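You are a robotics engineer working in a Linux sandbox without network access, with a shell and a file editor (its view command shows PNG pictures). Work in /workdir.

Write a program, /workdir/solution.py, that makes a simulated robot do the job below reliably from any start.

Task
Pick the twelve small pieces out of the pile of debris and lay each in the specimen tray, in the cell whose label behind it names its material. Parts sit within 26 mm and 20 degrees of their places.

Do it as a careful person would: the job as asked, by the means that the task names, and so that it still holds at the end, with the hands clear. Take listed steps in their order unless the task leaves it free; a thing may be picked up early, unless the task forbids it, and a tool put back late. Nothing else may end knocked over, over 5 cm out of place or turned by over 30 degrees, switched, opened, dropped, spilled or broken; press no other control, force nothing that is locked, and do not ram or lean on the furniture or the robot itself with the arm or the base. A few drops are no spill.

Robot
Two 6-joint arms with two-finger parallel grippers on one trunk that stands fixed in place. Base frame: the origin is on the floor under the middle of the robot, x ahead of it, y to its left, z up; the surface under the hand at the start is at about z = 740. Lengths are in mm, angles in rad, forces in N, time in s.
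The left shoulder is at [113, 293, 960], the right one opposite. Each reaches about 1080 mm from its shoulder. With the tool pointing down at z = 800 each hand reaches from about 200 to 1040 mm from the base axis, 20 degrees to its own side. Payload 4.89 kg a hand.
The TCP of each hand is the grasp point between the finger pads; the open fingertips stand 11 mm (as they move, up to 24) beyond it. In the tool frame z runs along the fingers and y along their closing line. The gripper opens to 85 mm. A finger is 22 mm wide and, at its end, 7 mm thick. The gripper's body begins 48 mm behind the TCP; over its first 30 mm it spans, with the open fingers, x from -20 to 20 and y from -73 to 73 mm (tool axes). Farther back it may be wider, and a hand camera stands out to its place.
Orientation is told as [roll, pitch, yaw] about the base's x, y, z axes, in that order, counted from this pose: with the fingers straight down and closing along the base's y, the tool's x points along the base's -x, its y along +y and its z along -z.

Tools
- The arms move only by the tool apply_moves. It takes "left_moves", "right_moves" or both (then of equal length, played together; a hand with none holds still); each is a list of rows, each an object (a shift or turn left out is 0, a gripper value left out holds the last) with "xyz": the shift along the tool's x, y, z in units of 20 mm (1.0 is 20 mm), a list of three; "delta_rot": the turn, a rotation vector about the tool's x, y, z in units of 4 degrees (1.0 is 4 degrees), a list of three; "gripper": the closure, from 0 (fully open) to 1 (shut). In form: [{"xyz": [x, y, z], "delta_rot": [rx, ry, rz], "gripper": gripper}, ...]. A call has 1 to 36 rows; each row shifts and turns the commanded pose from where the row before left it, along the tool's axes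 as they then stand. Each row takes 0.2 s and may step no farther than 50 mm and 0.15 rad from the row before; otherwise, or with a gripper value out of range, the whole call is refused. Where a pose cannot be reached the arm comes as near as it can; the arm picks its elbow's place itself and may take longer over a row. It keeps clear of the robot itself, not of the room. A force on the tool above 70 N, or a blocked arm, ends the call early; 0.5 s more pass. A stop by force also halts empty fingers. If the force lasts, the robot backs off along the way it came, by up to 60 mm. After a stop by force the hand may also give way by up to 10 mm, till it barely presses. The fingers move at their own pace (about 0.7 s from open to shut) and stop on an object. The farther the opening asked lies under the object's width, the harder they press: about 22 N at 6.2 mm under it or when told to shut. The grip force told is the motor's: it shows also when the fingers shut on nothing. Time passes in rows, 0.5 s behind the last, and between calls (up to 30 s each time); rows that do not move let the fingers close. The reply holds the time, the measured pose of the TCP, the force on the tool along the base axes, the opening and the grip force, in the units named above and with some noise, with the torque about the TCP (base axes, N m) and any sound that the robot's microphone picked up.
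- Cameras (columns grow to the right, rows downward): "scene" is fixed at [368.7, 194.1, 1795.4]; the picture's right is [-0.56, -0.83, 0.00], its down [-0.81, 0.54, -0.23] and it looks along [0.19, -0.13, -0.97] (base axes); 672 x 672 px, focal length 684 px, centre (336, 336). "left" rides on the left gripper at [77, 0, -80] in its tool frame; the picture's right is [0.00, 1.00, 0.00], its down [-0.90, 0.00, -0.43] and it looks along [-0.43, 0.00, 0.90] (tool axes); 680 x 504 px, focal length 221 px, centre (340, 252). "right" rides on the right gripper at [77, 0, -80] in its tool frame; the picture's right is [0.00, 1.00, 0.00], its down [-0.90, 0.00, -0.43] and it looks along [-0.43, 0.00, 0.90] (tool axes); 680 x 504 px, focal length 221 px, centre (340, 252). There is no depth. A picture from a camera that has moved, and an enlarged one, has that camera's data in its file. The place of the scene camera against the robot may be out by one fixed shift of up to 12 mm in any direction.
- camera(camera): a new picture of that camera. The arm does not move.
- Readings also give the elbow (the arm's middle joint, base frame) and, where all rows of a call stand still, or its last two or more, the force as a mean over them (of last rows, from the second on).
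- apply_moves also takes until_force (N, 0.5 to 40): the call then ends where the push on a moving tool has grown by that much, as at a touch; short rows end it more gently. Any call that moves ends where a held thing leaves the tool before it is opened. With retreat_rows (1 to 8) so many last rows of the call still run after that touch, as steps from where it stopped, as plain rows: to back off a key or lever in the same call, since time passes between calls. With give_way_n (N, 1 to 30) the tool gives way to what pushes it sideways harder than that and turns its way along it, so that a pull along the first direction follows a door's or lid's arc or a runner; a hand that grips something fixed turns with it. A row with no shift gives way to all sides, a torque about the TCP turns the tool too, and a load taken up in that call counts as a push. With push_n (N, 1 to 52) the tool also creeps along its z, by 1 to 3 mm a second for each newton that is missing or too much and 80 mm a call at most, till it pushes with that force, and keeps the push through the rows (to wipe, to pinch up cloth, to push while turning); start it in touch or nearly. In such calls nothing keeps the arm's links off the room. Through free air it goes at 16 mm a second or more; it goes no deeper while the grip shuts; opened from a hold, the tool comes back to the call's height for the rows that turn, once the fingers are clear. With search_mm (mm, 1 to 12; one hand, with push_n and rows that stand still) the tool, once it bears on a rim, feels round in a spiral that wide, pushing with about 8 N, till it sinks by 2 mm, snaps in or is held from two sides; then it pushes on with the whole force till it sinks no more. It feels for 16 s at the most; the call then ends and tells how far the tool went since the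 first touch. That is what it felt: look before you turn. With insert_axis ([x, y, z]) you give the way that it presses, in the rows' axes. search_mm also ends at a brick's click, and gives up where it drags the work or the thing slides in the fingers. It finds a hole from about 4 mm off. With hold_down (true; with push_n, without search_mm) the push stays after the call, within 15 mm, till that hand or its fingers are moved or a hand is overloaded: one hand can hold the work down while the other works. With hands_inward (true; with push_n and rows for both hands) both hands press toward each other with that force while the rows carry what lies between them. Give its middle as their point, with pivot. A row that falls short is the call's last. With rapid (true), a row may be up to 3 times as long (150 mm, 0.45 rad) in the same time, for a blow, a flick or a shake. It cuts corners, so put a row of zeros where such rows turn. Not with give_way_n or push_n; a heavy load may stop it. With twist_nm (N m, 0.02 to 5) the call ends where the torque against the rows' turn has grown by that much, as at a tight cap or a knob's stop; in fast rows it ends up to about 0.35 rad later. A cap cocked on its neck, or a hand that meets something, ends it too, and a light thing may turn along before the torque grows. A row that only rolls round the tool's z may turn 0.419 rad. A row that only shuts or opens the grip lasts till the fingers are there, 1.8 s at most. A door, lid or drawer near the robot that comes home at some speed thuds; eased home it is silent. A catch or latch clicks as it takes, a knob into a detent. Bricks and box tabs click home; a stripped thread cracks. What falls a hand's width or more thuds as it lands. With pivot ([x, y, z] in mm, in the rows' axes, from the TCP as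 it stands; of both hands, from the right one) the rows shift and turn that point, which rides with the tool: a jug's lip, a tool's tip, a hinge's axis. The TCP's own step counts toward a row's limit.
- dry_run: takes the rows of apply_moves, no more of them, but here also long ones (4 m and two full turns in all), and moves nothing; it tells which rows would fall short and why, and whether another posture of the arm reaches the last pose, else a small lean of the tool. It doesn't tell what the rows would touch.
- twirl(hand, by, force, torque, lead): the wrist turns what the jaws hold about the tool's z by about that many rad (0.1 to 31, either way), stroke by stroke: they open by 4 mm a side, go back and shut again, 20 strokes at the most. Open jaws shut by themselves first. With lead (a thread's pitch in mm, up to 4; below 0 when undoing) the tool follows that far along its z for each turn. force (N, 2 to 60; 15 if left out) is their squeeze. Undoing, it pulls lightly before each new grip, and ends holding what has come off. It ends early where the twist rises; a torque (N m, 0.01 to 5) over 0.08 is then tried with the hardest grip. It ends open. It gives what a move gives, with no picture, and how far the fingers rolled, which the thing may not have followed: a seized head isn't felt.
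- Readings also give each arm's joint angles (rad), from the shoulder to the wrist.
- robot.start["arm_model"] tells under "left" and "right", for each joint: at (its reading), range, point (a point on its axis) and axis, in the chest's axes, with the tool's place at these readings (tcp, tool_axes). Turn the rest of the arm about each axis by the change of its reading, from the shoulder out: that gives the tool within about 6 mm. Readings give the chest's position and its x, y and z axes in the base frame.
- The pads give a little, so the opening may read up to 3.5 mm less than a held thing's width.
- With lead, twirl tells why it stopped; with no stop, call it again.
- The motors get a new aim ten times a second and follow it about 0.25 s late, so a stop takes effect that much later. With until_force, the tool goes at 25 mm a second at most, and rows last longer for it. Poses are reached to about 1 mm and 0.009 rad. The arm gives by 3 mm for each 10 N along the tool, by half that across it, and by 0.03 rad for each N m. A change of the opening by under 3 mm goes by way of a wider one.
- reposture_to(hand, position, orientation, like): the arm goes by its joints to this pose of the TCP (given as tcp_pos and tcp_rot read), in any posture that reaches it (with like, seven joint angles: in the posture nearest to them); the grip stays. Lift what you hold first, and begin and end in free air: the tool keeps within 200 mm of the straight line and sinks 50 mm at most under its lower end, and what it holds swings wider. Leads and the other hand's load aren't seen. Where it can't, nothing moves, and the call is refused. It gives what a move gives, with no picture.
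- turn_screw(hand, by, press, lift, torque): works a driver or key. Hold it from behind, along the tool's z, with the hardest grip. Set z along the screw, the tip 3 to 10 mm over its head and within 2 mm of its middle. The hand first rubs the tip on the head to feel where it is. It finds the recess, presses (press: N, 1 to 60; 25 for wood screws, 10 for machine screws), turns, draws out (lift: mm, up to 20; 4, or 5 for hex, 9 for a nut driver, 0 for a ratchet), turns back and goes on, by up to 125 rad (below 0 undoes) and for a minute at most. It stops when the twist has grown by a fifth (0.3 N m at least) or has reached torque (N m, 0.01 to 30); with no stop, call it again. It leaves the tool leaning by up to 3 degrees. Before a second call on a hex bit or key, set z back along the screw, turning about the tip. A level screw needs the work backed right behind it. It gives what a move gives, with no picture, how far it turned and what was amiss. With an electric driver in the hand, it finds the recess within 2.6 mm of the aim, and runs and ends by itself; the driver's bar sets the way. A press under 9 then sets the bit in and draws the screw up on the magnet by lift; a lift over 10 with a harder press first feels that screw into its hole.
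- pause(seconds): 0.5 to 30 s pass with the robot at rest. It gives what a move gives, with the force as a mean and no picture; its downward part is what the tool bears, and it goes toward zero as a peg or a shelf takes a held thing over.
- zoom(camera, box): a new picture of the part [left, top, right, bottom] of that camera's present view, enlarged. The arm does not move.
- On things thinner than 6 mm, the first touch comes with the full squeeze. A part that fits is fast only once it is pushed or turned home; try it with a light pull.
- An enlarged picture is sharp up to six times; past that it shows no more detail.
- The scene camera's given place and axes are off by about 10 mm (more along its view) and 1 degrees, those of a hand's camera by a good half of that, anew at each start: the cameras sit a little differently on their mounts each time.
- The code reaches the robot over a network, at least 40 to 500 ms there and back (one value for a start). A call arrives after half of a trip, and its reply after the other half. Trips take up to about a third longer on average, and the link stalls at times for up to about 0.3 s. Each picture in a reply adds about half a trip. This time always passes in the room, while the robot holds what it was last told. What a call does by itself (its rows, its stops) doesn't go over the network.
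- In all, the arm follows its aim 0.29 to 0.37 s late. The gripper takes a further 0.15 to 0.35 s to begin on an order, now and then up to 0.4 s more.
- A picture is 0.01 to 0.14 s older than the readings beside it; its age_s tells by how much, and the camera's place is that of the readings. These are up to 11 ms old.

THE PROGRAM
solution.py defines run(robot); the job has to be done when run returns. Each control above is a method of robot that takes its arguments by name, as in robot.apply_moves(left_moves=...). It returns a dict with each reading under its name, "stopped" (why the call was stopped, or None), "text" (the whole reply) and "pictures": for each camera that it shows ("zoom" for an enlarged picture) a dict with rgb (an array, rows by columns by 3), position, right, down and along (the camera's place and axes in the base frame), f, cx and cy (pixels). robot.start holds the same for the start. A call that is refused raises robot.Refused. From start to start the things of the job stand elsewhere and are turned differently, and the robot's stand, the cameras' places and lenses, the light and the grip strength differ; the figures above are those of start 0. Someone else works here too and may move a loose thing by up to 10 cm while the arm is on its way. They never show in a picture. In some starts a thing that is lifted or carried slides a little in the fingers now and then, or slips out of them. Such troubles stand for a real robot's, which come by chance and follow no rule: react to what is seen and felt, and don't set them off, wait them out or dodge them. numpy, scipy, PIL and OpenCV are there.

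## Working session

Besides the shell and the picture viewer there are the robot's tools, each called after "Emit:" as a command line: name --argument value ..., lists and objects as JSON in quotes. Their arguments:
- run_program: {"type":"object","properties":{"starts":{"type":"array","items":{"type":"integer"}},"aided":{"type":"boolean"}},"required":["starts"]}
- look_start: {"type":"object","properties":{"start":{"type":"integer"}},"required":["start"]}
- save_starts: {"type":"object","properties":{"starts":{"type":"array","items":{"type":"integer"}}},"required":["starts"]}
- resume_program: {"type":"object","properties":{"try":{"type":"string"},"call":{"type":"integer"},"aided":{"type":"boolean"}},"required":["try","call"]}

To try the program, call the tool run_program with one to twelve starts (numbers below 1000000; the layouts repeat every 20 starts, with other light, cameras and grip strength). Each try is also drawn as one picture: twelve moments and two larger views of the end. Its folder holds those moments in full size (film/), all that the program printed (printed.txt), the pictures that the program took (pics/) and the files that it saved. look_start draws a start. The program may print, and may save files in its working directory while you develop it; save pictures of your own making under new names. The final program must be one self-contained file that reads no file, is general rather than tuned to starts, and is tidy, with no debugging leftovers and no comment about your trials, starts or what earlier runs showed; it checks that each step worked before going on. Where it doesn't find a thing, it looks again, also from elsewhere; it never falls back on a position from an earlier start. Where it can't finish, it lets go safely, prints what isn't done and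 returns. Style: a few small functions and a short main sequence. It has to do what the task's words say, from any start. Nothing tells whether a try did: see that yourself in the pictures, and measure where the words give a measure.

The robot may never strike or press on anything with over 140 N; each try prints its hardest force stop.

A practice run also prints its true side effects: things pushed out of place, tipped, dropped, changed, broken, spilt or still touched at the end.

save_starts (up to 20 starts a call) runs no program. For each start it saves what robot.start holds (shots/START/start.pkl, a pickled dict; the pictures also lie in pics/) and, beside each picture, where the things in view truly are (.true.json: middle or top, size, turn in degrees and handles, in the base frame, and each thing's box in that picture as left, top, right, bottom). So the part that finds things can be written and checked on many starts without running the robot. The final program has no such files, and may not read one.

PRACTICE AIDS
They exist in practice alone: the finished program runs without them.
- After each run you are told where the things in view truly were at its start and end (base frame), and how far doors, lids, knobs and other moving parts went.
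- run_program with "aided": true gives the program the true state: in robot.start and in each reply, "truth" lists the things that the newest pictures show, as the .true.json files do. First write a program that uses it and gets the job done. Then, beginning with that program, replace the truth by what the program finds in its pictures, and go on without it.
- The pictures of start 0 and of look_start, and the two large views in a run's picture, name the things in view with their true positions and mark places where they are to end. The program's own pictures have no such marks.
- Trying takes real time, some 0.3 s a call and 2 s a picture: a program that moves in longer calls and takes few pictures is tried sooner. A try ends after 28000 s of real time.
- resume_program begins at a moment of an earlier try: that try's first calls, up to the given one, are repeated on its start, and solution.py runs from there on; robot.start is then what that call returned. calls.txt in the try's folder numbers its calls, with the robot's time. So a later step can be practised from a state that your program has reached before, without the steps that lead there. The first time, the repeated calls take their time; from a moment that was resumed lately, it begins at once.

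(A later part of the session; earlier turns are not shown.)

Emit:
run_program --starts '[2]' --aided true

```text
start 2: the program ran to its end; ended at 176 s after 580 calls; force stops 0; side effects: none; picture: runs/012_start2/film.png
truly, at the start (base frame, mm): brick lump middle [464.0, -372.0, 764.0], turned 89.0 degrees; concrete lump middle [516.0, 331.0, 762.0], turned 22.0 degrees; asphalt lump middle [306.0, -401.0, 753.0], turned -65.0 degrees; tile shard middle [515.0, 90.0, 749.0], turned -69.0 degrees; plaster chunk middle [499.0, -72.0, 752.0], turned -113.0 degrees; insulation chunk middle [308.0, 402.0, 756.0], turned -102.0 degrees; pine stub middle [404.0, 348.0, 754.0], turned -172.0 degrees; chipboard corner middle [297.0, -302.0, 749.0], turned 22.0 degrees; waste pipe ring middle [470.0, 1.0, 752.0], turned -90.0 degrees; copper elbow middle [516.0, -248.0, 751.0], turned 69.0 degrees; brass fitting middle [352.0, -480.0, 754.0], turned -123.0 degrees; rusty nut middle [292.0, 291.0, 749.0], turned 13.0 degrees; long pine slat middle [672.0, -200.0, 756.0], turned -74.0 degrees; old slat middle [603.0, -428.0, 776.0], turned -113.0 degrees; old slat middle [705.0, 247.0, 788.0], turned -144.0 degrees; long pine slat middle [674.0, 245.0, 773.0], turned -42.0 degrees
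truly, at the end (base frame, mm): brick lump middle [464.0, -372.0, 764.0], turned 89.0 degrees; concrete lump middle [516.0, 331.0, 762.0], turned 22.0 degrees; asphalt lump middle [306.0, -401.0, 753.0], turned -65.0 degrees; tile shard middle [515.0, 90.0, 749.0], turned -69.0 degrees; plaster chunk middle [499.0, -72.0, 752.0], turned -113.0 degrees; insulation chunk middle [308.0, 402.0, 756.0], turned -102.0 degrees; pine stub middle [404.0, 348.0, 754.0], turned -172.0 degrees; chipboard corner middle [297.0, -302.0, 749.0], turned 22.0 degrees; waste pipe ring middle [470.0, 1.0, 752.0], turned -90.0 degrees; copper elbow middle [516.0, -248.0, 751.0], turned 69.0 degrees; brass fitting middle [352.0, -480.0, 754.0], turned -123.0 degrees; rusty nut middle [292.0, 291.0, 749.0], turned 13.0 degrees; plastic moulding middle [489.0, 477.0, 779.0], turned -115.0 degrees; old slat middle [496.0, 479.0, 770.0], turned -109.0 degrees; plywood slab middle [459.0, 481.0, 758.0], turned -1.0 degrees; faced slab middle [429.0, -568.0, 746.0], turned -151.0 degrees
 arm would meet the other arm; short by 45.0 mm and 0.0 rad; no clear posture reaches the last pose from here; it does with the tool turned by [-0.524, 0.0, 0.0] rad about the base axes)', 'truth': [{'name': 'brick lump', 'centre': [464.0, -372.0, 764.0], 'size': [49.0, 32.0, 30.0], 'yaw': 89.0, 'tilt': 0, 'foot_top_z': [749.0, 779.0]}, {'name': 'concrete lump', 'centre': [516.0, 331.0, 762.0], 'size': [46.0, 35.0, 30.0], 'yaw': 22.0, 'tilt': 22, 'foot_top_z': [738.0, 785.0]}, {'name': 'asphalt lump', 'centre': [306.0, -401.0, 753.0], 'size': [43.0, 34.0, 26.0], 'yaw': -65.0, 'tilt': 0, 'foot_top_z': [740.0, 766.0]}, {'name': 'tile shard', 'centre': [515.0, 90.0, 749.0], 'size': [46.0, 34.0, 18.0], 'yaw': -69.0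, 'tilt': 0, 'foot_top_z': [740.0, 758.0]}, {'name': 'plaster chunk', 'centre': [499.0, -72.0, 752.0], 'size': [44.0, 32.0, 23.0], 'yaw': -113.0, 'tilt': 0, 'foot_top_z': [740.0, 763.0]}, {'name': 'insulation chunk', 'centre': [308.0, 402.0, 756.0], 'size': [48.0, 37.0, 32.0], 'yaw': -102.0, 'tilt': 0, 'foot_top_z': [740.0, 772.0]}, {'name': 'pine stub', 'centre': [404.0, 348.0, 754.0], 'size': [52.0, 28.0, 24.0], 'yaw': -172.0, 'tilt': 90, 'foot_top_z': [740.0, 768.0]}, {'name': 'chipboard corner', 'centre': [297.0, -302.0, 749.0], 'size': [46.0, 37.0, 19.0], 'yaw': 22.0, 'tilt': 0, 'foot_top_z': [740.0, 759.0]}, {'name': 'waste pipe ring', 'centre': [470.0, 1.0, 752.0], 'size': [40.0, 40.0, 24.0], 'yaw': -90.0, 'tilt': 0, 'foot_top_z': [740.0, 764.0]}, {'name': 'copper elbow', 'centre': [516.0, -248.0, 751.0], 'size': [48.0, 46.0, 31.0], 'yaw': 69.0, 'tilt': 0, 'foot_top_z': [736.0, 766.0]}, {'name': 'brass fitting', 'centre': [352.0, -480.0, 754.0], 'size': [35.0, 30.0, 28.0], 'yaw': -123.0, 'tilt': 0, 'foot_top_z': [740.0, 768.0]}, {'name': 'rusty nut', 'centre': [292.0, 291.0, 749.0], 'size': [30.0, 35.0, 18.0], 'yaw': 13.0, 'tilt': 0, 'foot_top_z': [740.0, 758.0]}, {'name': 'plastic moulding', 'centre': [489.0, 477.0, 779.0], 'size': [177.0, 32.0, 6.0], 'yaw': -115.0, 'tilt': 0, 'foot_top_z': [776.0, 782.0]}, {'name': 'old slat', 'centre': [496.0, 479.0, 770.0], 'size': [168.0, 35.0, 12.0], 'yaw': -109.0, 'tilt': 0, 'foot_top_z': [764.0, 776.0]}, {'name': 'plywood slab', 'centre': [459.0, 481.0, 758.0], 'size': [176.0, 84.0, 12.0], 'yaw': -1.0, 'tilt': 0, 'foot_top_z': [752.0, 764.0]}, {'name': 'faced slab', 'centre': [429.0, -568.0, 746.0], 'size': [152.0, 100.0, 12.0], 'yaw': -151.0, 'tilt': 0, 'foot_top_z': [740.0, 752.0]}], 'pictures': {}}
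```

```bash
cd /workdir/runs; cat 012*/log.txt | head -40
```

```text
left 200  ??? ??? ooo ooo ooo .?b .bb .bb .bb .bb bbb bbb bbb bbb bb? bb?
left 240  ??? ??? ooo ooo ooo ... ... ... ... ... bbb bbb bbb bbb bb? ..?
left 280  ??? ??? o?o ooo o.. ... ... ... ... ... ... bbb bbb bbb bb? ..?
left 320  ??? ??? o?o o.. ... ... ... ... ... ... ... ... bbb bbb ... ..?
left 360  ??? ??? ... ... ... ... ... ... ... ... ... ... ... ... ... ...
left 400  ??? ??? ... ... ... ... ... ... ... ... ... ... ... ... ... ...
right 200  ??? ??? ooo ooo ooo .b? .bb .bb .bb .bb bbb bbb bbb bbb b?b b?b
right 240  ??? ??? ooo ooo ooo ... ... ... ... ... bbb bbb bbb bbb b?b .?.
right 280  ??? ??? oo? ooo o.o ... ... ... ... ... ... bbb bbb bbb b?b .?.
right 320  ??? ??? oo? o.. ... ... ... ... ... ... ... ... bbb bbb ... .?.
right 360  ??? ??? ... ... ... ... ... ... ... ... ... ... ... ... ... ...
right 400  ??? ??? ... ... ... ... ... ... ... ... ... ... ... ... ... ...
left hand would fall short: row 2, 3, 4 (row 2: joint 3 at its end (1 is at the shoulder); short by 148.0 mm and 0.262 rad; no clear posture reaches the last pose from here)
right hand would fall short: row 2, 3, 4 (row 2: joint 3 at its end (1 is at the shoulder); short by 148.0 mm and 0.0 rad; no clear posture reaches the last pose from here)
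left hand would fall short: row 2, 3, 4 (row 2: joint 3 at its end (1 is at the shoulder); short by 148.0 mm and 0.0 rad; no clear posture reaches the last pose from here)
right hand would fall short: row 3, 4 (row 3: joint 6 at its end (1 is at the shoulder); short by 58.0 mm and 0.262 rad; another posture of the arm reaches the last pose)
left hand would fall short: row 2, 3, 4 (row 2: joint 3 at its end (1 is at the shoulder); short by 62.0 mm and 0.105 rad; no clear posture reaches the last pose from here; it does with the tool turne
right hand would fall short: row 2, 3, 4 (row 2: joint 3 at its end (1 is at the shoulder); short by 148.0 mm and 0.262 rad; no clear posture reaches the last pose from here)
right hand would fall short: row 2, 3, 4 (row 2: joint 3 at its end (1 is at the shoulder); short by 61.0 mm and 0.105 rad; no clear posture reaches the last pose from here; it does with the tool turn
```

```bash
cd /workdir; ls; ls dev; cat dev/build.py; wc -l dev/p*.py
```

```text
dev
pics
runs
shots
solution.py
start0
a.png
b.png
bodies0.py
build.py
cal.py
cal2.py
col.pkl
col.py
collect.py
colours0.py
devtail.py
ds.py
exp1.py
exp2.py
exp3.py
final.py
fits0.pkl
fits1.pkl
geo.py
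hull_ASPHALT.pkl
hull_BRICK.pkl
hull_CONCRETE.pkl
hull_FOAM.pkl
hull_PLASTER.pkl
lab.pkl
mkshapes.py
mot.py
mounts0.pkl
o0.txt
o1.txt
own.py
p1_base.py
p1b_corners.py
p1c_pieces.py
p2_cam.py
p2b_camera.py
p3_fit.py
p3b_loc.py
p3c_survey.py
p4_arm.py
p5_cal.py
p6_tray.py
p7_plan.py
p7b_hand.py
p8_job.py
prep.py
re_ASPHALT.pkl
re_BRICK.pkl
re_CHIPBOARD.pkl
re_CONCRETE.pkl
re_FOAM.pkl
re_PINE.pkl
re_PLASTER.pkl
re_TILE.pkl
refit.py
refit2.py
res.py
sc0.png
sc1.png
sc2.png
sc3.png
sc4.png
shape0.pkl
shapefit.py
spy.py
sur0.pkl
sur1.pkl
t1.py
t_a.py
t_b.py
t_c.py
t_false.py
t_fit.py
t_hand.py
t_lab.py
t_loc.py
t_plan.py
t_sur.py
t_sur2.py
t_sur3.py
t_tray.py
t_v.py
tr.py
trayf.py
util.py
vis.py
x3.pkl
import sys
P='p1_base p1b_corners p1c_pieces p2_cam p2b_camera p3_fit p3b_loc p3c_survey p6_tray p4_arm p5_cal p7_plan p7b_hand p8_job'.split()
s='\n\n\n'.join(open(p+'.py').read().strip('\n') for p in P)+'\n'
open('final.py','w').write(s)
if 'final' not in sys.argv: s+='\n\n'+open('spy.py').read()+open('devtail.py').read()
open('../solution.py','w').write(s); compile(s,'s','exec'); print(s.count('\n'),'lines')
  181 dev/p1_base.py
   40 dev/p1b_corners.py
   27 dev/p1c_pieces.py
   43 dev/p2_cam.py
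   16 dev/p2b_camera.py
   67 dev/p3_fit.py
   31 dev/p3b_loc.py
   36 dev/p3c_survey.py
  111 dev/p4_arm.py
   53 dev/p5_cal.py
   73 dev/p6_tray.py
   77 dev/p7_plan.py
   34 dev/p7b_hand.py
  166 dev/p8_job.py
   12 dev/prep.py
  967 total
```

```bash
cd /workdir/dev; cat p1_base.py p1b_corners.py p1c_pieces.py p2_cam.py p2b_camera.py
```

```text
"""Sorts the twelve small pieces of debris into the labelled cells of the specimen tray.

The hand cameras are calibrated on the spot, the tray is located and its labels are read. Each
piece is found by matching its shape and colour to the pictures, picked up, laid in its cell the
way round that the sheet behind the tray shows, and looked at again. Units: mm, rad, N.
"""
from collections import namedtuple
from functools import cached_property
from itertools import combinations, product

import cv2
import numpy as np
from scipy.optimize import least_squares, linear_sum_assignment
from scipy.spatial import ConvexHull, cKDTree
from scipy.spatial.distance import cdist
from scipy.spatial.transform import Rotation

# ---------------------------------------------------------------- geometry

X, Y, Z = np.eye(3)
DEG = np.pi / 180
SAME = np.eye(4)
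DOWN = np.diag([-1.0, 1.0, -1.0])  # the axes of a tool that points straight down


def unit(v):
    return v / np.maximum(np.linalg.norm(v, axis=-1, keepdims=True), 1e-9)


def pose(position=(0, 0, 0), axes=np.eye(3)):
    return np.vstack([np.column_stack([axes, position]), [0, 0, 0, 1]])


def turn(vector):
    """The pose that turns by a rotation vector."""
    return pose(axes=Rotation.from_rotvec(vector).as_matrix())


def carry(frame, points):
    return np.asarray(points, float) @ frame[:3, :3].T + frame[:3, 3]


def moved(frame, change):
    """The frame turned about its own origin and shifted, both along the base axes."""
    return pose(frame[:3, 3] + change[:3, 3], change[:3, :3] @ frame[:3, :3])


def angle_between(a, b):
    return np.arccos(np.clip(((a * b)[..., :3, :3].sum((-1, -2)) - 1) / 2, -1, 1))


def distance(a, b):
    return np.linalg.norm(a[:3, 3] - b[:3, 3])


def tilt(frame):
    return np.arccos(np.clip(frame[..., 2, 2], -1, 1))


def grid(xs, ys, zs):
    return np.stack(np.meshgrid(xs, ys, zs, indexing="ij"), -1).reshape(-1, 3).astype(float)


def span(half, step):
    return np.arange(-(half // step), half // step + 1) * step


# ---------------------------------------------------------------- shapes

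ANGLES = np.arange(24) * 15 * DEG
CIRCLE = np.c_[np.cos(ANGLES), np.sin(ANGLES)]
HEXAGON = CIRCLE / np.cos((ANGLES + 30 * DEG) % (60 * DEG) - 30 * DEG)[:, None]
YAWS = np.array([turn(angle * Z) for angle in ANGLES])
# A hold is a frame on a piece whose y is the line along which the fingers close.
ALONG_X, ALONG_Y, ALONG_Z = turn(90 * DEG * Z), SAME, turn(90 * DEG * X)


def level(outline, z):
    outline = np.reshape(outline, (-1, 2))
    return np.c_[outline, np.full(len(outline), z)]


def skin(rings):
    """The outward-facing triangles over a stack of rings."""
    return [triangle for lower, upper in zip(rings, rings[1:])
            for a, b, c, d in zip(lower, np.roll(lower, -1, 0), np.roll(upper, -1, 0), upper)
            for triangle in ((a, b, c), (a, c, d))]


def capped(*rings):
    return skin([rings[0] * 0 + rings[0].mean(0), *rings, rings[-1] * 0 + rings[-1].mean(0)])


def prism(outline, bottom, top):
    return capped(level(outline, bottom), level(outline, top))


def bored(*profile):
    return skin([level(outline * radius, z) for outline, radius, z in profile + profile[:1]])


def lump(corners):
    corners = np.reshape(corners, (-1, 3))
    return [t if np.linalg.det(t) > 0 else t[::-1] for t in corners[ConvexHull(corners).simplices]]


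def elbow(radius=11, bend=14, leg=15, offset=9):
    axis = [(-leg, -bend, 0), *((bend * np.sin(a), -bend * np.cos(a), a) for a in ANGLES[:7]),
            (bend, leg, np.pi / 2)]
    across, up = radius * CIRCLE[::2].T
    return capped(*(np.c_[x - across * np.sin(a), y + across * np.cos(a), up]
                    + (bend - offset) * (Y - X) for x, y, a in axis))


def nearness(colours, colour, spread):
    return np.exp(-0.5 * (((colours - np.float32(colour)) / np.float32(spread)) ** 2).sum(-1))


class Shape:
    """A solid of known form and colour, with sample points along its edges."""

    def __init__(self, faces, *tints, symmetries=(SAME,), holds=(ALONG_Y, ALONG_X, ALONG_Z), spacing=1.5):
        self.tints, self.symmetries, self.holds = tints, np.array(symmetries), holds
        faces = np.round(faces, 3) + 0.0
        normals = np.cross(faces[:, 1] - faces[:, 0], faces[:, 2] - faces[:, 0])
        area = np.linalg.norm(normals, axis=1)
        self.faces, self.normals = faces[area > 0.01], unit(normals[area > 0.01])
        self.corners = np.unique(self.faces.reshape(-1, 3), axis=0)
        sides = {(tuple(face[k - 1]), tuple(face[k])): normal
                 for face, normal in zip(self.faces, self.normals) for k in range(3)}
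        samples = []
        for (a, b), normal in sides.items():
            if a < b and normal @ sides.get((b, a), normal) < 0.9995:
                along = np.subtract(b, a)
                count = max(1, round(np.linalg.norm(along) / spacing))
                samples += [(a + along * (k + 0.5) / count, unit(along), normal, sides[b, a])
                            for k in range(count)]
        self.points, self.along, self.left, self.right = np.transpose(samples, (1, 0, 2))

    def edges(self, frame, eye):
        """Points of the outline and sharp creases seen from the eye, and their outward normals."""
        eye = (eye - frame[:3, 3]) @ frame[:3, :3]
        ray = eye - self.points
        left, right = (self.left * ray).sum(1) > 0, (self.right * ray).sum(1) > 0
        seen = np.flatnonzero((left != right) | (left & ((self.left * self.right).sum(1) < 0.8)))
        front = self.faces - eye
        front = front[(front[:, 0] * self.normals).sum(1) < -0.01]
        share = np.linalg.inv(front.transpose(0, 2, 1)) @ -ray[seen].T
        hidden = (share.min(1) > 1e-6) & (share.sum(1) > 1 + 0.5 / np.linalg.norm(eye))
        seen = seen[~hidden.any(0)]
        out = unit(np.cross(self.along[seen], ray[seen]))
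        out *= np.sign((out * (self.left + self.right)[seen]).sum(1) + 1e-9)[:, None]
        return carry(frame, self.points[seen]), out @ frame[:3, :3].T

    @cached_property
    def attitudes(self):
        """The distinct ways in which it may lie: upright, propped up, or on another face."""
        leans = [0 * Z, *(level(CIRCLE[::4], 0) * 20 * DEG), *(np.array([X, -X, Y, -Y, 2 * X]) * 90 * DEG)]
        kept = []
        for frame in (yaw @ turn(lean) for lean in leans for yaw in YAWS):
            if not kept or self.misturn(np.array(kept), frame).min() > 6 * DEG:
                kept.append(frame)
        return np.array(kept)

    def misturn(self, frames, other):
        """The angle between poses, not counting turns that leave it looking the same."""
        return angle_between(frames[..., None, :, :], other @ self.symmetries).min(-1)

    def bottom(self, frames):
        return (frames[..., 2, :3] @ self.corners.T).min(-1) + frames[..., 2, 3]

    def likeness(self, colours):
        return np.max([nearness(colours, *tint) for tint in self.tints], 0)

    def mask(self, frame, camera):
        mask = np.zeros(camera.rgb.shape[:2], np.uint8)
        for face in camera.project(carry(frame, self.faces)):
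            cv2.fillConvexPoly(mask, np.int32(face.round()), 1)
        return mask > 0


# Corners of the broken pieces about their middles: x, y, z of the lumps, x, y of the flat ones.
CORNERS = {
    "BRICK": [22.2, 7.6, -15, 16.7, 14.1, -15, -16.6, 14.6, -15, -22.6, 8.8, -15, -20.9, -11.5, -15, -15.5,
        -15.7, -15, 15.6, -14.2, -15, 22.5, -10.1, -15, 21.8, 10.4, -4.8, 15, 15.3, -5.3, -17.6, 15.4, -5.9,
        -24.8, 9.5, -8.5, -22.6, -11.7, -5.1, -16.3, -16.2, -5.3, 17.3, -15.6, -6, 23.3, -10.6, -5.1, 21.6,
        10.1, 6.2, 14.8, 15.3, 5, -17, 14.9, 5.2, -21.6, 8.3, 5.9, -23.1, -12.3, 5.5, -16.5, -16.5, 6.6,
        17.7, -15.9, 5.7, 24.1, -10.9, 4.4, 14, 6, 14, 9.2, 9.4, 13.8, -10, 8.8, 13.9, -12.9, 4.9, 14.2,
        -13, -7.5, 14.4, -10.1, -9.9, 14.5, 11, -9.9, 14.4, 14.5, -6.3, 14.1],
    "CONCRETE": [21.4, 11.3, -15, 14.8, 15.7, -15, -15.4, 17.2, -15, -19.3, 9.2, -15, -20.8, -12.7, -15,
        -14.5, -14.1, -15, 16.5, -15.5, -15, 20, -9.7, -15, 22.9, 12.1, -6.2, 15.4, 17.4, -6.7, -17, 18.2,
        -6.2, -22.4, 10.9, -5.6, -23.2, -12.9, -7.2, -15.6, -16.7, -5.3, 17.4, -16.3, -5.4, 22.4, -9.9,
        -5.9, 22.7, 11.8, 7.2, 15.1, 16.9, 5.7, -16.3, 17.7, 6.5, -21, 10.4, 5.1, -21.7, -12.2, 7.8, -15.3,
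        -16.7, 6.6, 17.3, -16.4, 7.8, 22.3, -10.2, 6.4, 14.9, 8.3, 13.6, 9.9, 11.2, 14, -9, 10.8, 14.5,
        -13.2, 7.1, 14.1, -13, -8.6, 14.2, -9.4, -9.1, 14.4, 10.8, -10.5, 14.2, 14.1, -6.1, 13.7],
    "ASPHALT": [18.7, 10.8, -13, 12.6, 15.1, -13, -14.5, 15.5, -13, -19.1, 8.6, -13, -18.4, -10.5, -13,
        -13.1, -14.5, -13, 15.6, -15.2, -13, 19.8, -9.4, -13, 20.3, 11.3, -5.1, 14.9, 17.8, -5.9, -16.4, 16,
        -5, -21.2, 9.9, -6.6, -20.8, -11.9, -5.2, -15.1, -16.5, -5.7, 21.2, -10.2, -4.7, 20.2, 11.5, 5.2,
        14.1, 16.9, 6, -16.3, 16.5, 6.2, -20, 9.4, 4, -21.1, -12, 6.3, -15, -16.6, 5.3, 15.5, -14.8, 5.7,
        21.5, -10, 6.2, 11.6, 8.2, 12.3, 9.5, 9.4, 12.5, -10.4, 10.3, 12.6, -12.6, 6.2, 12.4, -13.4, -7.1,
        12.4, -9.5, -9.3, 12.1, 10.2, -9.5, 12.3, 12.3, -8.8, 12.2],
    "PLASTER": [18.6, 9.8, -11.5, 12.3, 14, -11.5, -14.4, 14, -11.5, -18.9, 8, -11.5, -20.3, -11.3, -11.5,
        -13.9, -14.5, -11.5, 14.6, -14.1, -11.5, 19.4, -8.9, -11.5, 22.1, 11.2, -4.4, 13.8, 15.2, -5.4,
        -17.7, 15.8, -5, -21.3, 8.7, -4.7, -21.5, -11.9, -4.6, -15, -15.9, -4.4, 17.5, -15.5, -5.5, 21.1,
        -9.3, -4.3, 22.2, 11.2, 5.8, 13.3, 14.9, 4.9, -15.4, 14.2, 5.1, -22.2, 8.9, 4.1, -21.3, -11.8, 4.6,
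        -14.5, -15.3, 5.8, 15.7, -14.3, 4.1, 21.2, -9.5, 4.2, 14.1, 6.6, 11.1, 8.6, 9.9, 10.9, -10.5, 8.9,
        10.8, -14.2, 5.5, 11.2, -12.7, -7, 11.1, -9.4, -9.9, 10.9, 9.9, -8.9, 11.2, 14.3, -6.7, 11.2],
    "FOAM": [22.1, 12.1, -16, 13.5, 16.5, -16, -16.4, 16.3, -16, -21.3, 10.8, -16, -21.6, -11.9, -16, -15.3,
        -15.8, -16, 17.4, -15.9, -16, 20.1, -10, -16, 23.6, 12.9, -6.7, 14.1, 16.9, -5.8, -17.7, 17.2, -5.4,
        -23.9, 10.9, -7.5, -22.7, -12.6, -5.7, -16.1, -17.4, -5.8, 18, -18.4, -8.6, 22.9, -11.5, -6.2, 23.7,
        13.1, 8.1, 13.9, 17, 8.2, -18.4, 18.3, 4.8, -22.9, 10.3, 5.5, -23, -12.8, 5.9, -17.2, -18.1, 8.4,
        16.7, -17.2, 4.6, 22.6, -11.2, 8.2, 14.5, 11.8, 14.8, 9.2, 11.7, 15.3, -10.7, 10.8, 15.7, -14, 6.8,
        15.7, -15.1, -8.3, 16.1, -11.2, -9.3, 15.4, 9.7, -9.9, 14.9, 14.4, -6.8, 15],
    "TILE": [22.9, 5.6, 12, 16.5, -22.7, 16.6, -22.7, -17, 20, -17.1],
    "MORTAR": [19.2, 9.2, 12.7, 14.3, -14.7, 14.8, -18, 8.6, -19.7, -11.2, -14.3, -14.9, 14.8, -15.4, 19,
        -9],
    "PINE": [25.7, 3.5, 21.5, 8.4, 23.1, 14, 0.6, 13, -22.3, 14, -23, 8.8, -25.7, 4.4, -19.7, 0.5, -17,
        -3.3, -19.3, -13.7, -1.6, -13, 16, -13.4, 14.3, -8.3, 20.9, 0.3],
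    "CHIPBOARD": [22.6, -3.4, 16.9, 6.8, 12.4, 17.6, 0.3, 17.3, -11.1, 18, -12.1, 14, -16.6, 8.2, -19.6,
        1.8, -22.8, -1.8, -19.5, -10.1, -18.2, -18, 0.2, -18.1, 9.4, -18.4, 15.3, -10.3],
}
OVER = turn(np.pi * X)
# A tint is a colour (redness, blueness, brightness, against the table's) and how far it varies.
GLARE = [(-0.1, 0.15, 0.85), (0.12, 0.12, 0.2)]
# The pieces, by the label that names their material, in the order of the sheet.
PIECES = {
    "BRICK": Shape(lump(CORNERS["BRICK"]), [(0.6, -0.2, -0.3), (0.11, 0.09, 0.6)]),
    "CONCRETE": Shape(lump(CORNERS["CONCRETE"]), [(-0.01, 0.03, 0.2), (0.035, 0.045, 0.35)]),
    "ASPHALT": Shape(lump(CORNERS["ASPHALT"]), [(-0.05, 0.11, -0.85), (0.08, 0.07, 0.45)]),
    "TILE": Shape(prism(CORNERS["TILE"], 0, 8.5) + prism(CORNERS["MORTAR"], -9, -0.1),
                  [(-0.38, 0.37, 0), (0.2, 0.12, 0.7)], GLARE),
    "PLASTER": Shape(lump(CORNERS["PLASTER"]), [(-0.01, 0.05, 0.55), (0.06, 0.05, 0.4)]),
    "FOAM": Shape(lump(CORNERS["FOAM"]), [(0.26, 0.13, 0.35), (0.06, 0.05, 0.55)]),
    "PINE": Shape(prism(CORNERS["PINE"], -12, 12), [(0.12, -0.18, 0.2), (0.04, 0.06, 0.6)]),
    "CHIPBOARD": Shape(prism(CORNERS["CHIPBOARD"], -9.5, 8.7), [(0.11, -0.17, -0.2), (0.05, 0.06, 0.6)]),
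    "PLASTIC": Shape(bored((CIRCLE, 20, -12), (CIRCLE, 20, 12), (CIRCLE, 16.8, 12), (CIRCLE, 16.8, -12)),
                     [(0.56, -0.34, -0.5), (0.17, 0.15, 0.7)], symmetries=[*YAWS, *YAWS @ OVER]),
    "COPPER": Shape(elbow(), [(0.45, -0.29, -0.2), (0.11, 0.12, 0.7)],
                    symmetries=[SAME, turn(np.pi * unit(X - Y))], holds=[pose([-16, -9, 0]), ALONG_Z]),
    "BRASS": Shape(bored((HEXAGON, 15, -14), (HEXAGON, 15, -3), (CIRCLE, 13, -3), (CIRCLE, 13, 14),
                         (CIRCLE, 9, 14), (CIRCLE, 9, -14)),
                   [(0.2, -0.88, -0.5), (0.15, 0.32, 0.8)], symmetries=YAWS[::4]),
    "STEEL": Shape(bored((HEXAGON, 15, -9), (HEXAGON, 15, 9), (CIRCLE, 9, 9), (CIRCLE, 9, -9)),
                   [(0.08, 0.01, -0.3), (0.04, 0.06, 0.7)], symmetries=[*YAWS[::4], *YAWS[::4] @ OVER],
                   holds=[ALONG_X, ALONG_Y, ALONG_Z]),
}


# ---------------------------------------------------------------- pictures


class Picture:
    """An image with the pinhole camera that took it."""

    def __init__(self, rgb, frame, f, centre, grey=None):
        self.rgb, self.frame, self.f, self.centre, self.grey = rgb, frame, f, centre, grey
        self.eye = frame[:3, 3]

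    @classmethod
    def from_reply(cls, data):
        axes = Rotation.from_matrix(np.array([data["right"], data["down"], data["along"]]).T)
        return cls(data["rgb"], pose(data["position"], axes.as_matrix()), data["f"],
                   np.array([data["cx"], data["cy"]]) - 0.5)

    def remounted(self, mount, grey=None):
        return Picture(self.rgb, self.frame @ mount, self.f, self.centre, grey)

    def project(self, points):
        local = (points - self.eye) @ self.frame[:3, :3]
        return local[..., :2] / local[..., 2:] * self.f + self.centre

    def rays(self, pixels):
        flat = (pixels - self.centre) / self.f
        return unit(np.c_[flat, np.ones(len(flat))] @ self.frame[:3, :3].T)

    def redrawn(self, middle, half, mm, axes=DOWN):
        """The plane through a point, seen square on at mm a pixel; black where it is not shown."""
        size = int(2 * half / mm)
        local = (middle - self.eye) @ axes
        flat = Picture(None, pose(self.eye, axes), local[2] / mm, size / 2 - local[:2] / mm, self.grey)
        rim = np.float32([[0, 0], [size, 0], [size, size], [0, size]])
        warp = cv2.getPerspectiveTransform(np.float32(self.project(self.eye + flat.rays(rim))), rim)
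        flat.rgb = cv2.warpPerspective(np.maximum(self.rgb, 1), warp, (size, size))
        return flat

    def colours(self, rgb):
        """Redness, blueness and brightness relative to the grey of the table."""
        log = np.log(rgb + np.float32(8)) - np.log(np.float32(self.grey) + 8)
        return log @ np.float32([[1, 0, 1 / 3], [-1, -1, 1 / 3], [0, 1, 1 / 3]])


class Camera:
    """One of the robot's cameras, with the correction of its place and the grey it sees the table in."""

    def __init__(self, robot, name, carrier=SAME):
        first = Picture.from_reply(robot.start["pictures"][name])
        self.robot, self.name, self.f, self.centre = robot, name, first.f, first.centre
        self.lens, self.mount, self.grey = np.linalg.inv(carrier) @ first.frame, SAME, None

    def look(self, middle, half, carrier=SAME):
        """An enlarged picture of what lies within half mm of a point."""
        whole, size = Picture(None, carrier @ self.lens @ self.mount, self.f, self.centre), 2 * self.centre + 1
        reach = half * self.f / ((middle - whole.eye) @ whole.frame[:3, 2]) * size / size[1]
        reach = np.minimum(abs(reach), size / 2)
        centre = np.clip(whole.project(middle), reach, size - reach)
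        reply = self.robot.zoom(camera=self.name, box=[int(v) for v in (*(centre - reach), *(centre + reach))])
        return Picture.from_reply(reply["pictures"]["zoom"]).remounted(self.mount, self.grey)
```

```bash
cd /workdir/dev; cat p3_fit.py p3b_loc.py p3c_survey.py p6_tray.py
```

```text
# ---------------------------------------------------------------- matching shapes to pictures

HEADINGS = CIRCLE[::2].astype(np.float32)
COARSE = (2, 2, 1.5, 1.5, 1, 1, 0.7)  # how far off an edge may lie, step by step, in mm
FINE = (1.5, 1.5, 1.5, 1, 1, 1, 0.7, 0.7, 0.5, 0.5, 0.35, 0.35, 0.35)


class Sight:
    """The edges in a part of a picture, each weighted by how well its inner side fits a colour."""

    def __init__(self, picture, shape, middle, half, mm):
        self.shape, self.mm, self.view = shape, mm, picture.redrawn(middle, half, mm)
        rgb = cv2.GaussianBlur(np.float32(self.view.rgb), (0, 0), 1.1)
        self.likeness = shape.likeness(self.view.colours(rgb))
        slope = np.stack([cv2.Sobel(np.log(rgb + 20), -1, *d) for d in ((1, 0), (0, 1))]) / 8
        found = cv2.Canny(*np.int16(slope * 5000), 40, 90, L2gradient=True)
        found[4, 4] = 1  # keeps the list from being empty
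        rows, columns = np.add(np.nonzero(found[4:-4, 4:-4]), 4)
        slope = slope[:, rows, columns]
        normals = unit(slope[:, np.arange(len(rows)), (slope ** 2).sum(0).argmax(1)].T)
        self.pixels, self.normals = np.tile(np.c_[columns, rows], (2, 1)), np.r_[normals, -normals]
        inner = np.int32((self.pixels - 3 * self.normals).round())
        self.weights = 0.35 + 0.65 * np.sqrt(self.likeness[inner[:, 1], inner[:, 0]])

    def outline(self, frame):
        """The shape's edges at a pose: points and normals, in space and in the picture."""
        points, out = self.shape.edges(frame, self.view.eye)
        pixels = self.view.project(points)
        return points, out, pixels, unit(self.view.project(points + 0.1 * out) - pixels)

    def votes(self, frames, shifts):
        """A rough measure of fit for each of the poses at each of the shifts."""
        size, reach = len(self.likeness), np.ones((int(1.5 / self.mm) * 2 + 1,) * 2)
        maps = np.zeros((len(HEADINGS), size, size), np.float32)
        for layer, heading in zip(maps, HEADINGS):
            aligned = self.weights * np.maximum(self.normals @ heading, 0) ** 8
            np.maximum.at(layer, (self.pixels[:, 1], self.pixels[:, 0]), aligned)
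            layer[:] = cv2.GaussianBlur(cv2.dilate(layer, reach), (0, 0), 0.8 / self.mm)
        middle = frames[0][:3, 3]
        steps = np.int32((self.view.project(middle + shifts) - self.view.project(middle)).round()) @ [1, size]
        votes = []
        for frame in frames:
            _, _, pixels, normals = (a[::2] for a in self.outline(frame))
            index = np.int32(pixels.round()) @ [1, size] + (normals @ HEADINGS.T).argmax(1) * size ** 2
            votes.append(maps.take(index + steps[:, None], mode="clip").mean(1))
        return np.array(votes)

    @cached_property
    def tree(self):
        return cKDTree(np.c_[self.pixels * self.mm, 4 * self.normals])

    def pull(self, frame, slack):
        """How the nearest edges draw the shape: Jacobian, offsets (mm) and weights."""
        points, out, pixels, normals = self.outline(frame)
        gaps, nearest = self.tree.query(np.c_[pixels * self.mm, 4 * normals])
        offsets = ((self.pixels[nearest] - pixels) * normals).sum(1) * self.mm
        weights = self.weights[nearest] * np.exp(-0.5 * (offsets / slack) ** 2 - 0.5 * (gaps / (slack + 0.8)) ** 2)
        return np.c_[out, np.cross(points - frame[:3, 3], out)], offsets, weights


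def settle(sights, frame, slacks, stiffness=(0.5, 0.5, 0.5, 200, 200, 200)):
    """Moves a pose onto the edges; gives the share of the outline that they bear out, and the pose."""
    for slack in slacks:
        rows, offsets, weights = map(np.concatenate, zip(*(s.pull(frame, slack) for s in sights)))
        step = np.linalg.solve(rows.T * weights @ rows + np.diag(stiffness), rows.T * weights @ offsets)
        frame = moved(frame, pose(step[:3]) @ turn(step[3:]))
    return weights.mean(), frame
def distinct(shape, frames, count, mm, angle):
    kept = []
    for frame in frames:
        if len(kept) < count and all(distance(frame, other) > mm or shape.misturn(frame, other) > angle
                                     for other in kept):
            kept.append(frame)
    return kept


def locate(shape, pictures, place, table, expected=None):
    """The pose near a place at which the pictures best show the piece, with the share of edges found."""
    def merit(fit):
        """A piece tends to lie upright or as it was laid, and it cannot lie below the table."""
        share, frame = fit
        return (share - 0.04 * (shape.misturn(YAWS, frame).min() > 45 * DEG)
                + 0.05 * (expected is not None and shape.misturn(frame, expected) < 45 * DEG)
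                - 0.03 * max(0, table - 2.5 - shape.bottom(frame)))

    middle = np.r_[place[:2], table + 16]
    sights = [Sight(picture, shape, middle, 62, 0.6) for picture in pictures]
    frames, shifts = pose(middle) @ shape.attitudes, grid(span(24, 2), span(24, 2), np.arange(-8, 33, 4))
    votes = sum(sight.votes(frames, shifts) for sight in sights)
    votes[shape.bottom(frames)[:, None] + shifts[:, 2] < table - 4] = 0
    seeds = (pose(shifts[votes[k].argmax()]) @ frames[k] for k in np.argsort(-votes.max(1)))
    seeds = distinct(shape, seeds, 16, 6, 18 * DEG) + ([] if expected is None else [expected])
    fits = sorted((settle(sights, seed, COARSE) for seed in seeds), key=merit, reverse=True)
    seeds = distinct(shape, [frame for _, frame in fits], 5, 2, 8 * DEG)
    sights = [Sight(picture, shape, seeds[0][:3, 3], 40, 0.2) for picture in pictures]
    best = max((settle(sights, seed, FINE) for seed in seeds), key=merit)
    seeds = [best[1] @ turn(v) for v in (*np.pi * np.eye(3), *level(CIRCLE[::6], 0) * 10 * DEG)]
    return max([best, *(settle(sights, seed, FINE) for seed in seeds)], key=merit)


def blobs(shape, picture, middle, half):
    """The places in a square where a picture has about a piece's outline and colour, with a rating."""
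    sight = Sight(picture, shape, middle, half + 36, 0.9)
    steps = span(half, 2.5)
    shifts = grid(steps, steps, [0])
    votes = sight.votes(pose(middle) @ shape.attitudes[shape.attitudes[:, 2, 2] > 0.99], shifts).max(0)
    core, near, wide = (cv2.blur(sight.likeness, (size, size)) for size in (33, 59, 81))
    contrast = np.maximum(core - 0.8 * (2.13 * wide - 1.13 * near), 0)
    columns, rows = np.int32(sight.view.project(middle + shifts)).T
    contrast = contrast[rows, columns]
    ratings = (votes * np.sqrt(contrast + 0.1) + 0.3 * contrast).reshape(len(steps), -1)
    peaks = (ratings == cv2.dilate(ratings, np.ones((15, 15)))) & (ratings > 0.08)
    return [(rating, place, picture) for rating, place in zip(ratings[peaks], middle + shifts[peaks.ravel()])]


def resemblance(shape, picture, place):
    """How much what one picture shows at a place looks like the piece."""
    sight = Sight(picture, shape, place, 46, 0.6)
    frames, shifts = pose(place) @ shape.attitudes, grid(span(10, 2), span(10, 2), [0])
    votes = sight.votes(frames, shifts)
    seeds = [pose(shifts[votes[k].argmax()]) @ frames[k] for k in np.argsort(-votes.max(1))[:4]]
    return max(settle([sight], seed, (1.5, 1, 1, 0.7, 0.7))[0] for seed in seeds)


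def leads(shape, pictures, stretches, ruled_out):
    """Where wide pictures, one for each stretch of the table, may show the piece; the likeliest first."""
    found = [blob for picture, middle in zip(pictures, stretches) for corner in grid([-115, 115], [-80, 80], [0])
             for blob in blobs(shape, picture, middle + corner, 115)]
    taken, rated = list(ruled_out), []
    for rating, place, picture in sorted(found, key=lambda blob: -blob[0]):
        if len(rated) < 15 and all(np.hypot(*(place - other)[:2]) > 25 for other in taken):
            taken.append(place)
            rated.append((resemblance(shape, picture, place) + 0.35 * rating, place))
    return [place for _, place in sorted(rated, key=lambda lead: -lead[0])]
# ---------------------------------------------------------------- the tray

# The tray's frame lies in the middle of its top, with x toward the back.
TRAY_HEIGHT, CELL_DEPTH, TRAY_HALF, CELL_HALF = 24, 16, (84.5, 203.5), 30.5
CELLS = grid([33.5, -48.5], 67 * (2.5 - np.arange(6)), [-CELL_DEPTH])
LABEL_PLACES = CELLS + [41, 0, CELL_DEPTH]
LABEL = np.array([[8.5, 31.5], [-8.5, 31.5], [-8.5, -31.5], [8.5, -31.5]])
LABELS = Shape([face for place in LABEL_PLACES for face in prism(LABEL + place[:2], 0.3, 0.5)],
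               [(0, 0, 0.6), (0.15, 0.15, 0.5)], spacing=4)


def spot_tray(picture, around, half, yaws):
    """The tray's rough pose within half mm of a guess: where its white labels best match the picture."""
    def detail(image):
        image = cv2.resize(np.float32(image), None, fx=0.25, fy=0.25, interpolation=cv2.INTER_AREA)
        return image - cv2.GaussianBlur(image, (0, 0), 2.5)

    flat, stencil = picture.redrawn(around[:3, 3], half, 1), picture.redrawn(around[:3, 3], 230, 1)
    image = detail(np.log(cv2.dilate(flat.rgb[..., 2], np.ones((3, 3))) + 20.0))
    image /= np.sqrt(cv2.GaussianBlur(image ** 2, (0, 0), 5)) + 0.1
    matches = []
    for trial in (around @ turn(yaw * Z) for yaw in yaws):
        pattern = detail(LABELS.mask(trial, stencil))
        _, match, _, (column, row) = cv2.minMaxLoc(cv2.filter2D(image, -1, pattern / np.linalg.norm(pattern)))
        matches.append((match, pose([half - 4 * column - 2, 4 * row + 2 - half, 0]) @ trial))
    return max(matches, key=lambda match: match[0])[1]


def fit_tray(pictures, guesses):
    """The level pose of the tray that fits the labels' edges best, starting from each of some guesses."""
    sights = [Sight(picture, LABELS, np.mean(guesses, 0)[:3, 3], 240, 0.5) for picture in pictures]
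    fits = [settle(sights, guess, np.geomspace(4, 0.6, 14), (1, 1, 1, 1e12, 1e12, 1e3)) for guess in guesses]
    return max(fits, key=lambda fit: fit[0])[1]


def table_grey(pictures, tray):
    """The table's colour as a camera sees it: the usual one in a band round the tray."""
    band = grid(span(130, 6), span(250, 6), [-TRAY_HEIGHT])
    band = carry(tray, band[(abs(band[:, :2]) > np.add(TRAY_HALF, 16)).any(1)])
    colours = np.vstack([cv2.remap(picture.rgb, np.float32([picture.project(band)]), None, cv2.INTER_NEAREST)[0]
                         for picture in pictures])
    return np.median(colours[colours.any(1)], 0)


def lettering(ink):
    """A word's ink, cut out and brought to one size, as a vector of unit length."""
    x, y, width, height = cv2.boundingRect(np.uint8(ink > 0.3 * ink.max()))
    ink = cv2.resize(np.float32(ink[y:y + height, x:x + width]), (96, 16), interpolation=cv2.INTER_AREA)
    ink = cv2.GaussianBlur(ink, (0, 0), 1.5, sigmaY=1)
    return unit((ink - ink.mean()).ravel())


def typeset(word):
    return cv2.putText(np.zeros((80, 500), np.uint8), word, (10, 60), cv2.FONT_HERSHEY_SIMPLEX, 2, 255, 7, cv2.LINE_AA)


def read_labels(pictures, tray):
    """The floor of the cell for each material, from the words on the labels."""
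    axes, words = tray[:3, :3] @ np.c_[-Y, -X, -Z], []
    for place in carry(tray, LABEL_PLACES):
        label = np.mean([picture.redrawn(place, 30.5, 0.25, axes).rgb[94:-94] for picture in pictures], (0, 3))
        words.append(lettering(1 - label / cv2.morphologyEx(label, cv2.MORPH_CLOSE, np.ones((31, 31)))))
    match = np.array([lettering(typeset(name)) for name in PIECES]) @ np.transpose(words)
    return {name: tray @ pose(CELLS[k]) for name, k in zip(PIECES, linear_sum_assignment(-match)[1])}


def tray_heights(tray, points):
    """How high the tray stands above the table at these points."""
    local = carry(np.linalg.inv(tray), points)[..., :2]
    pitch = (CELLS[0] - CELLS[7])[:2]
    in_cell = (abs((local - CELLS[0, :2] + pitch / 2) % pitch - pitch / 2) < CELL_HALF).all(-1)
    return (abs(local) < np.add(TRAY_HALF, 1)).all(-1) * (
        TRAY_HEIGHT - CELL_DEPTH * (in_cell & (abs(local) < np.subtract(TRAY_HALF, 2)).all(-1)))
```

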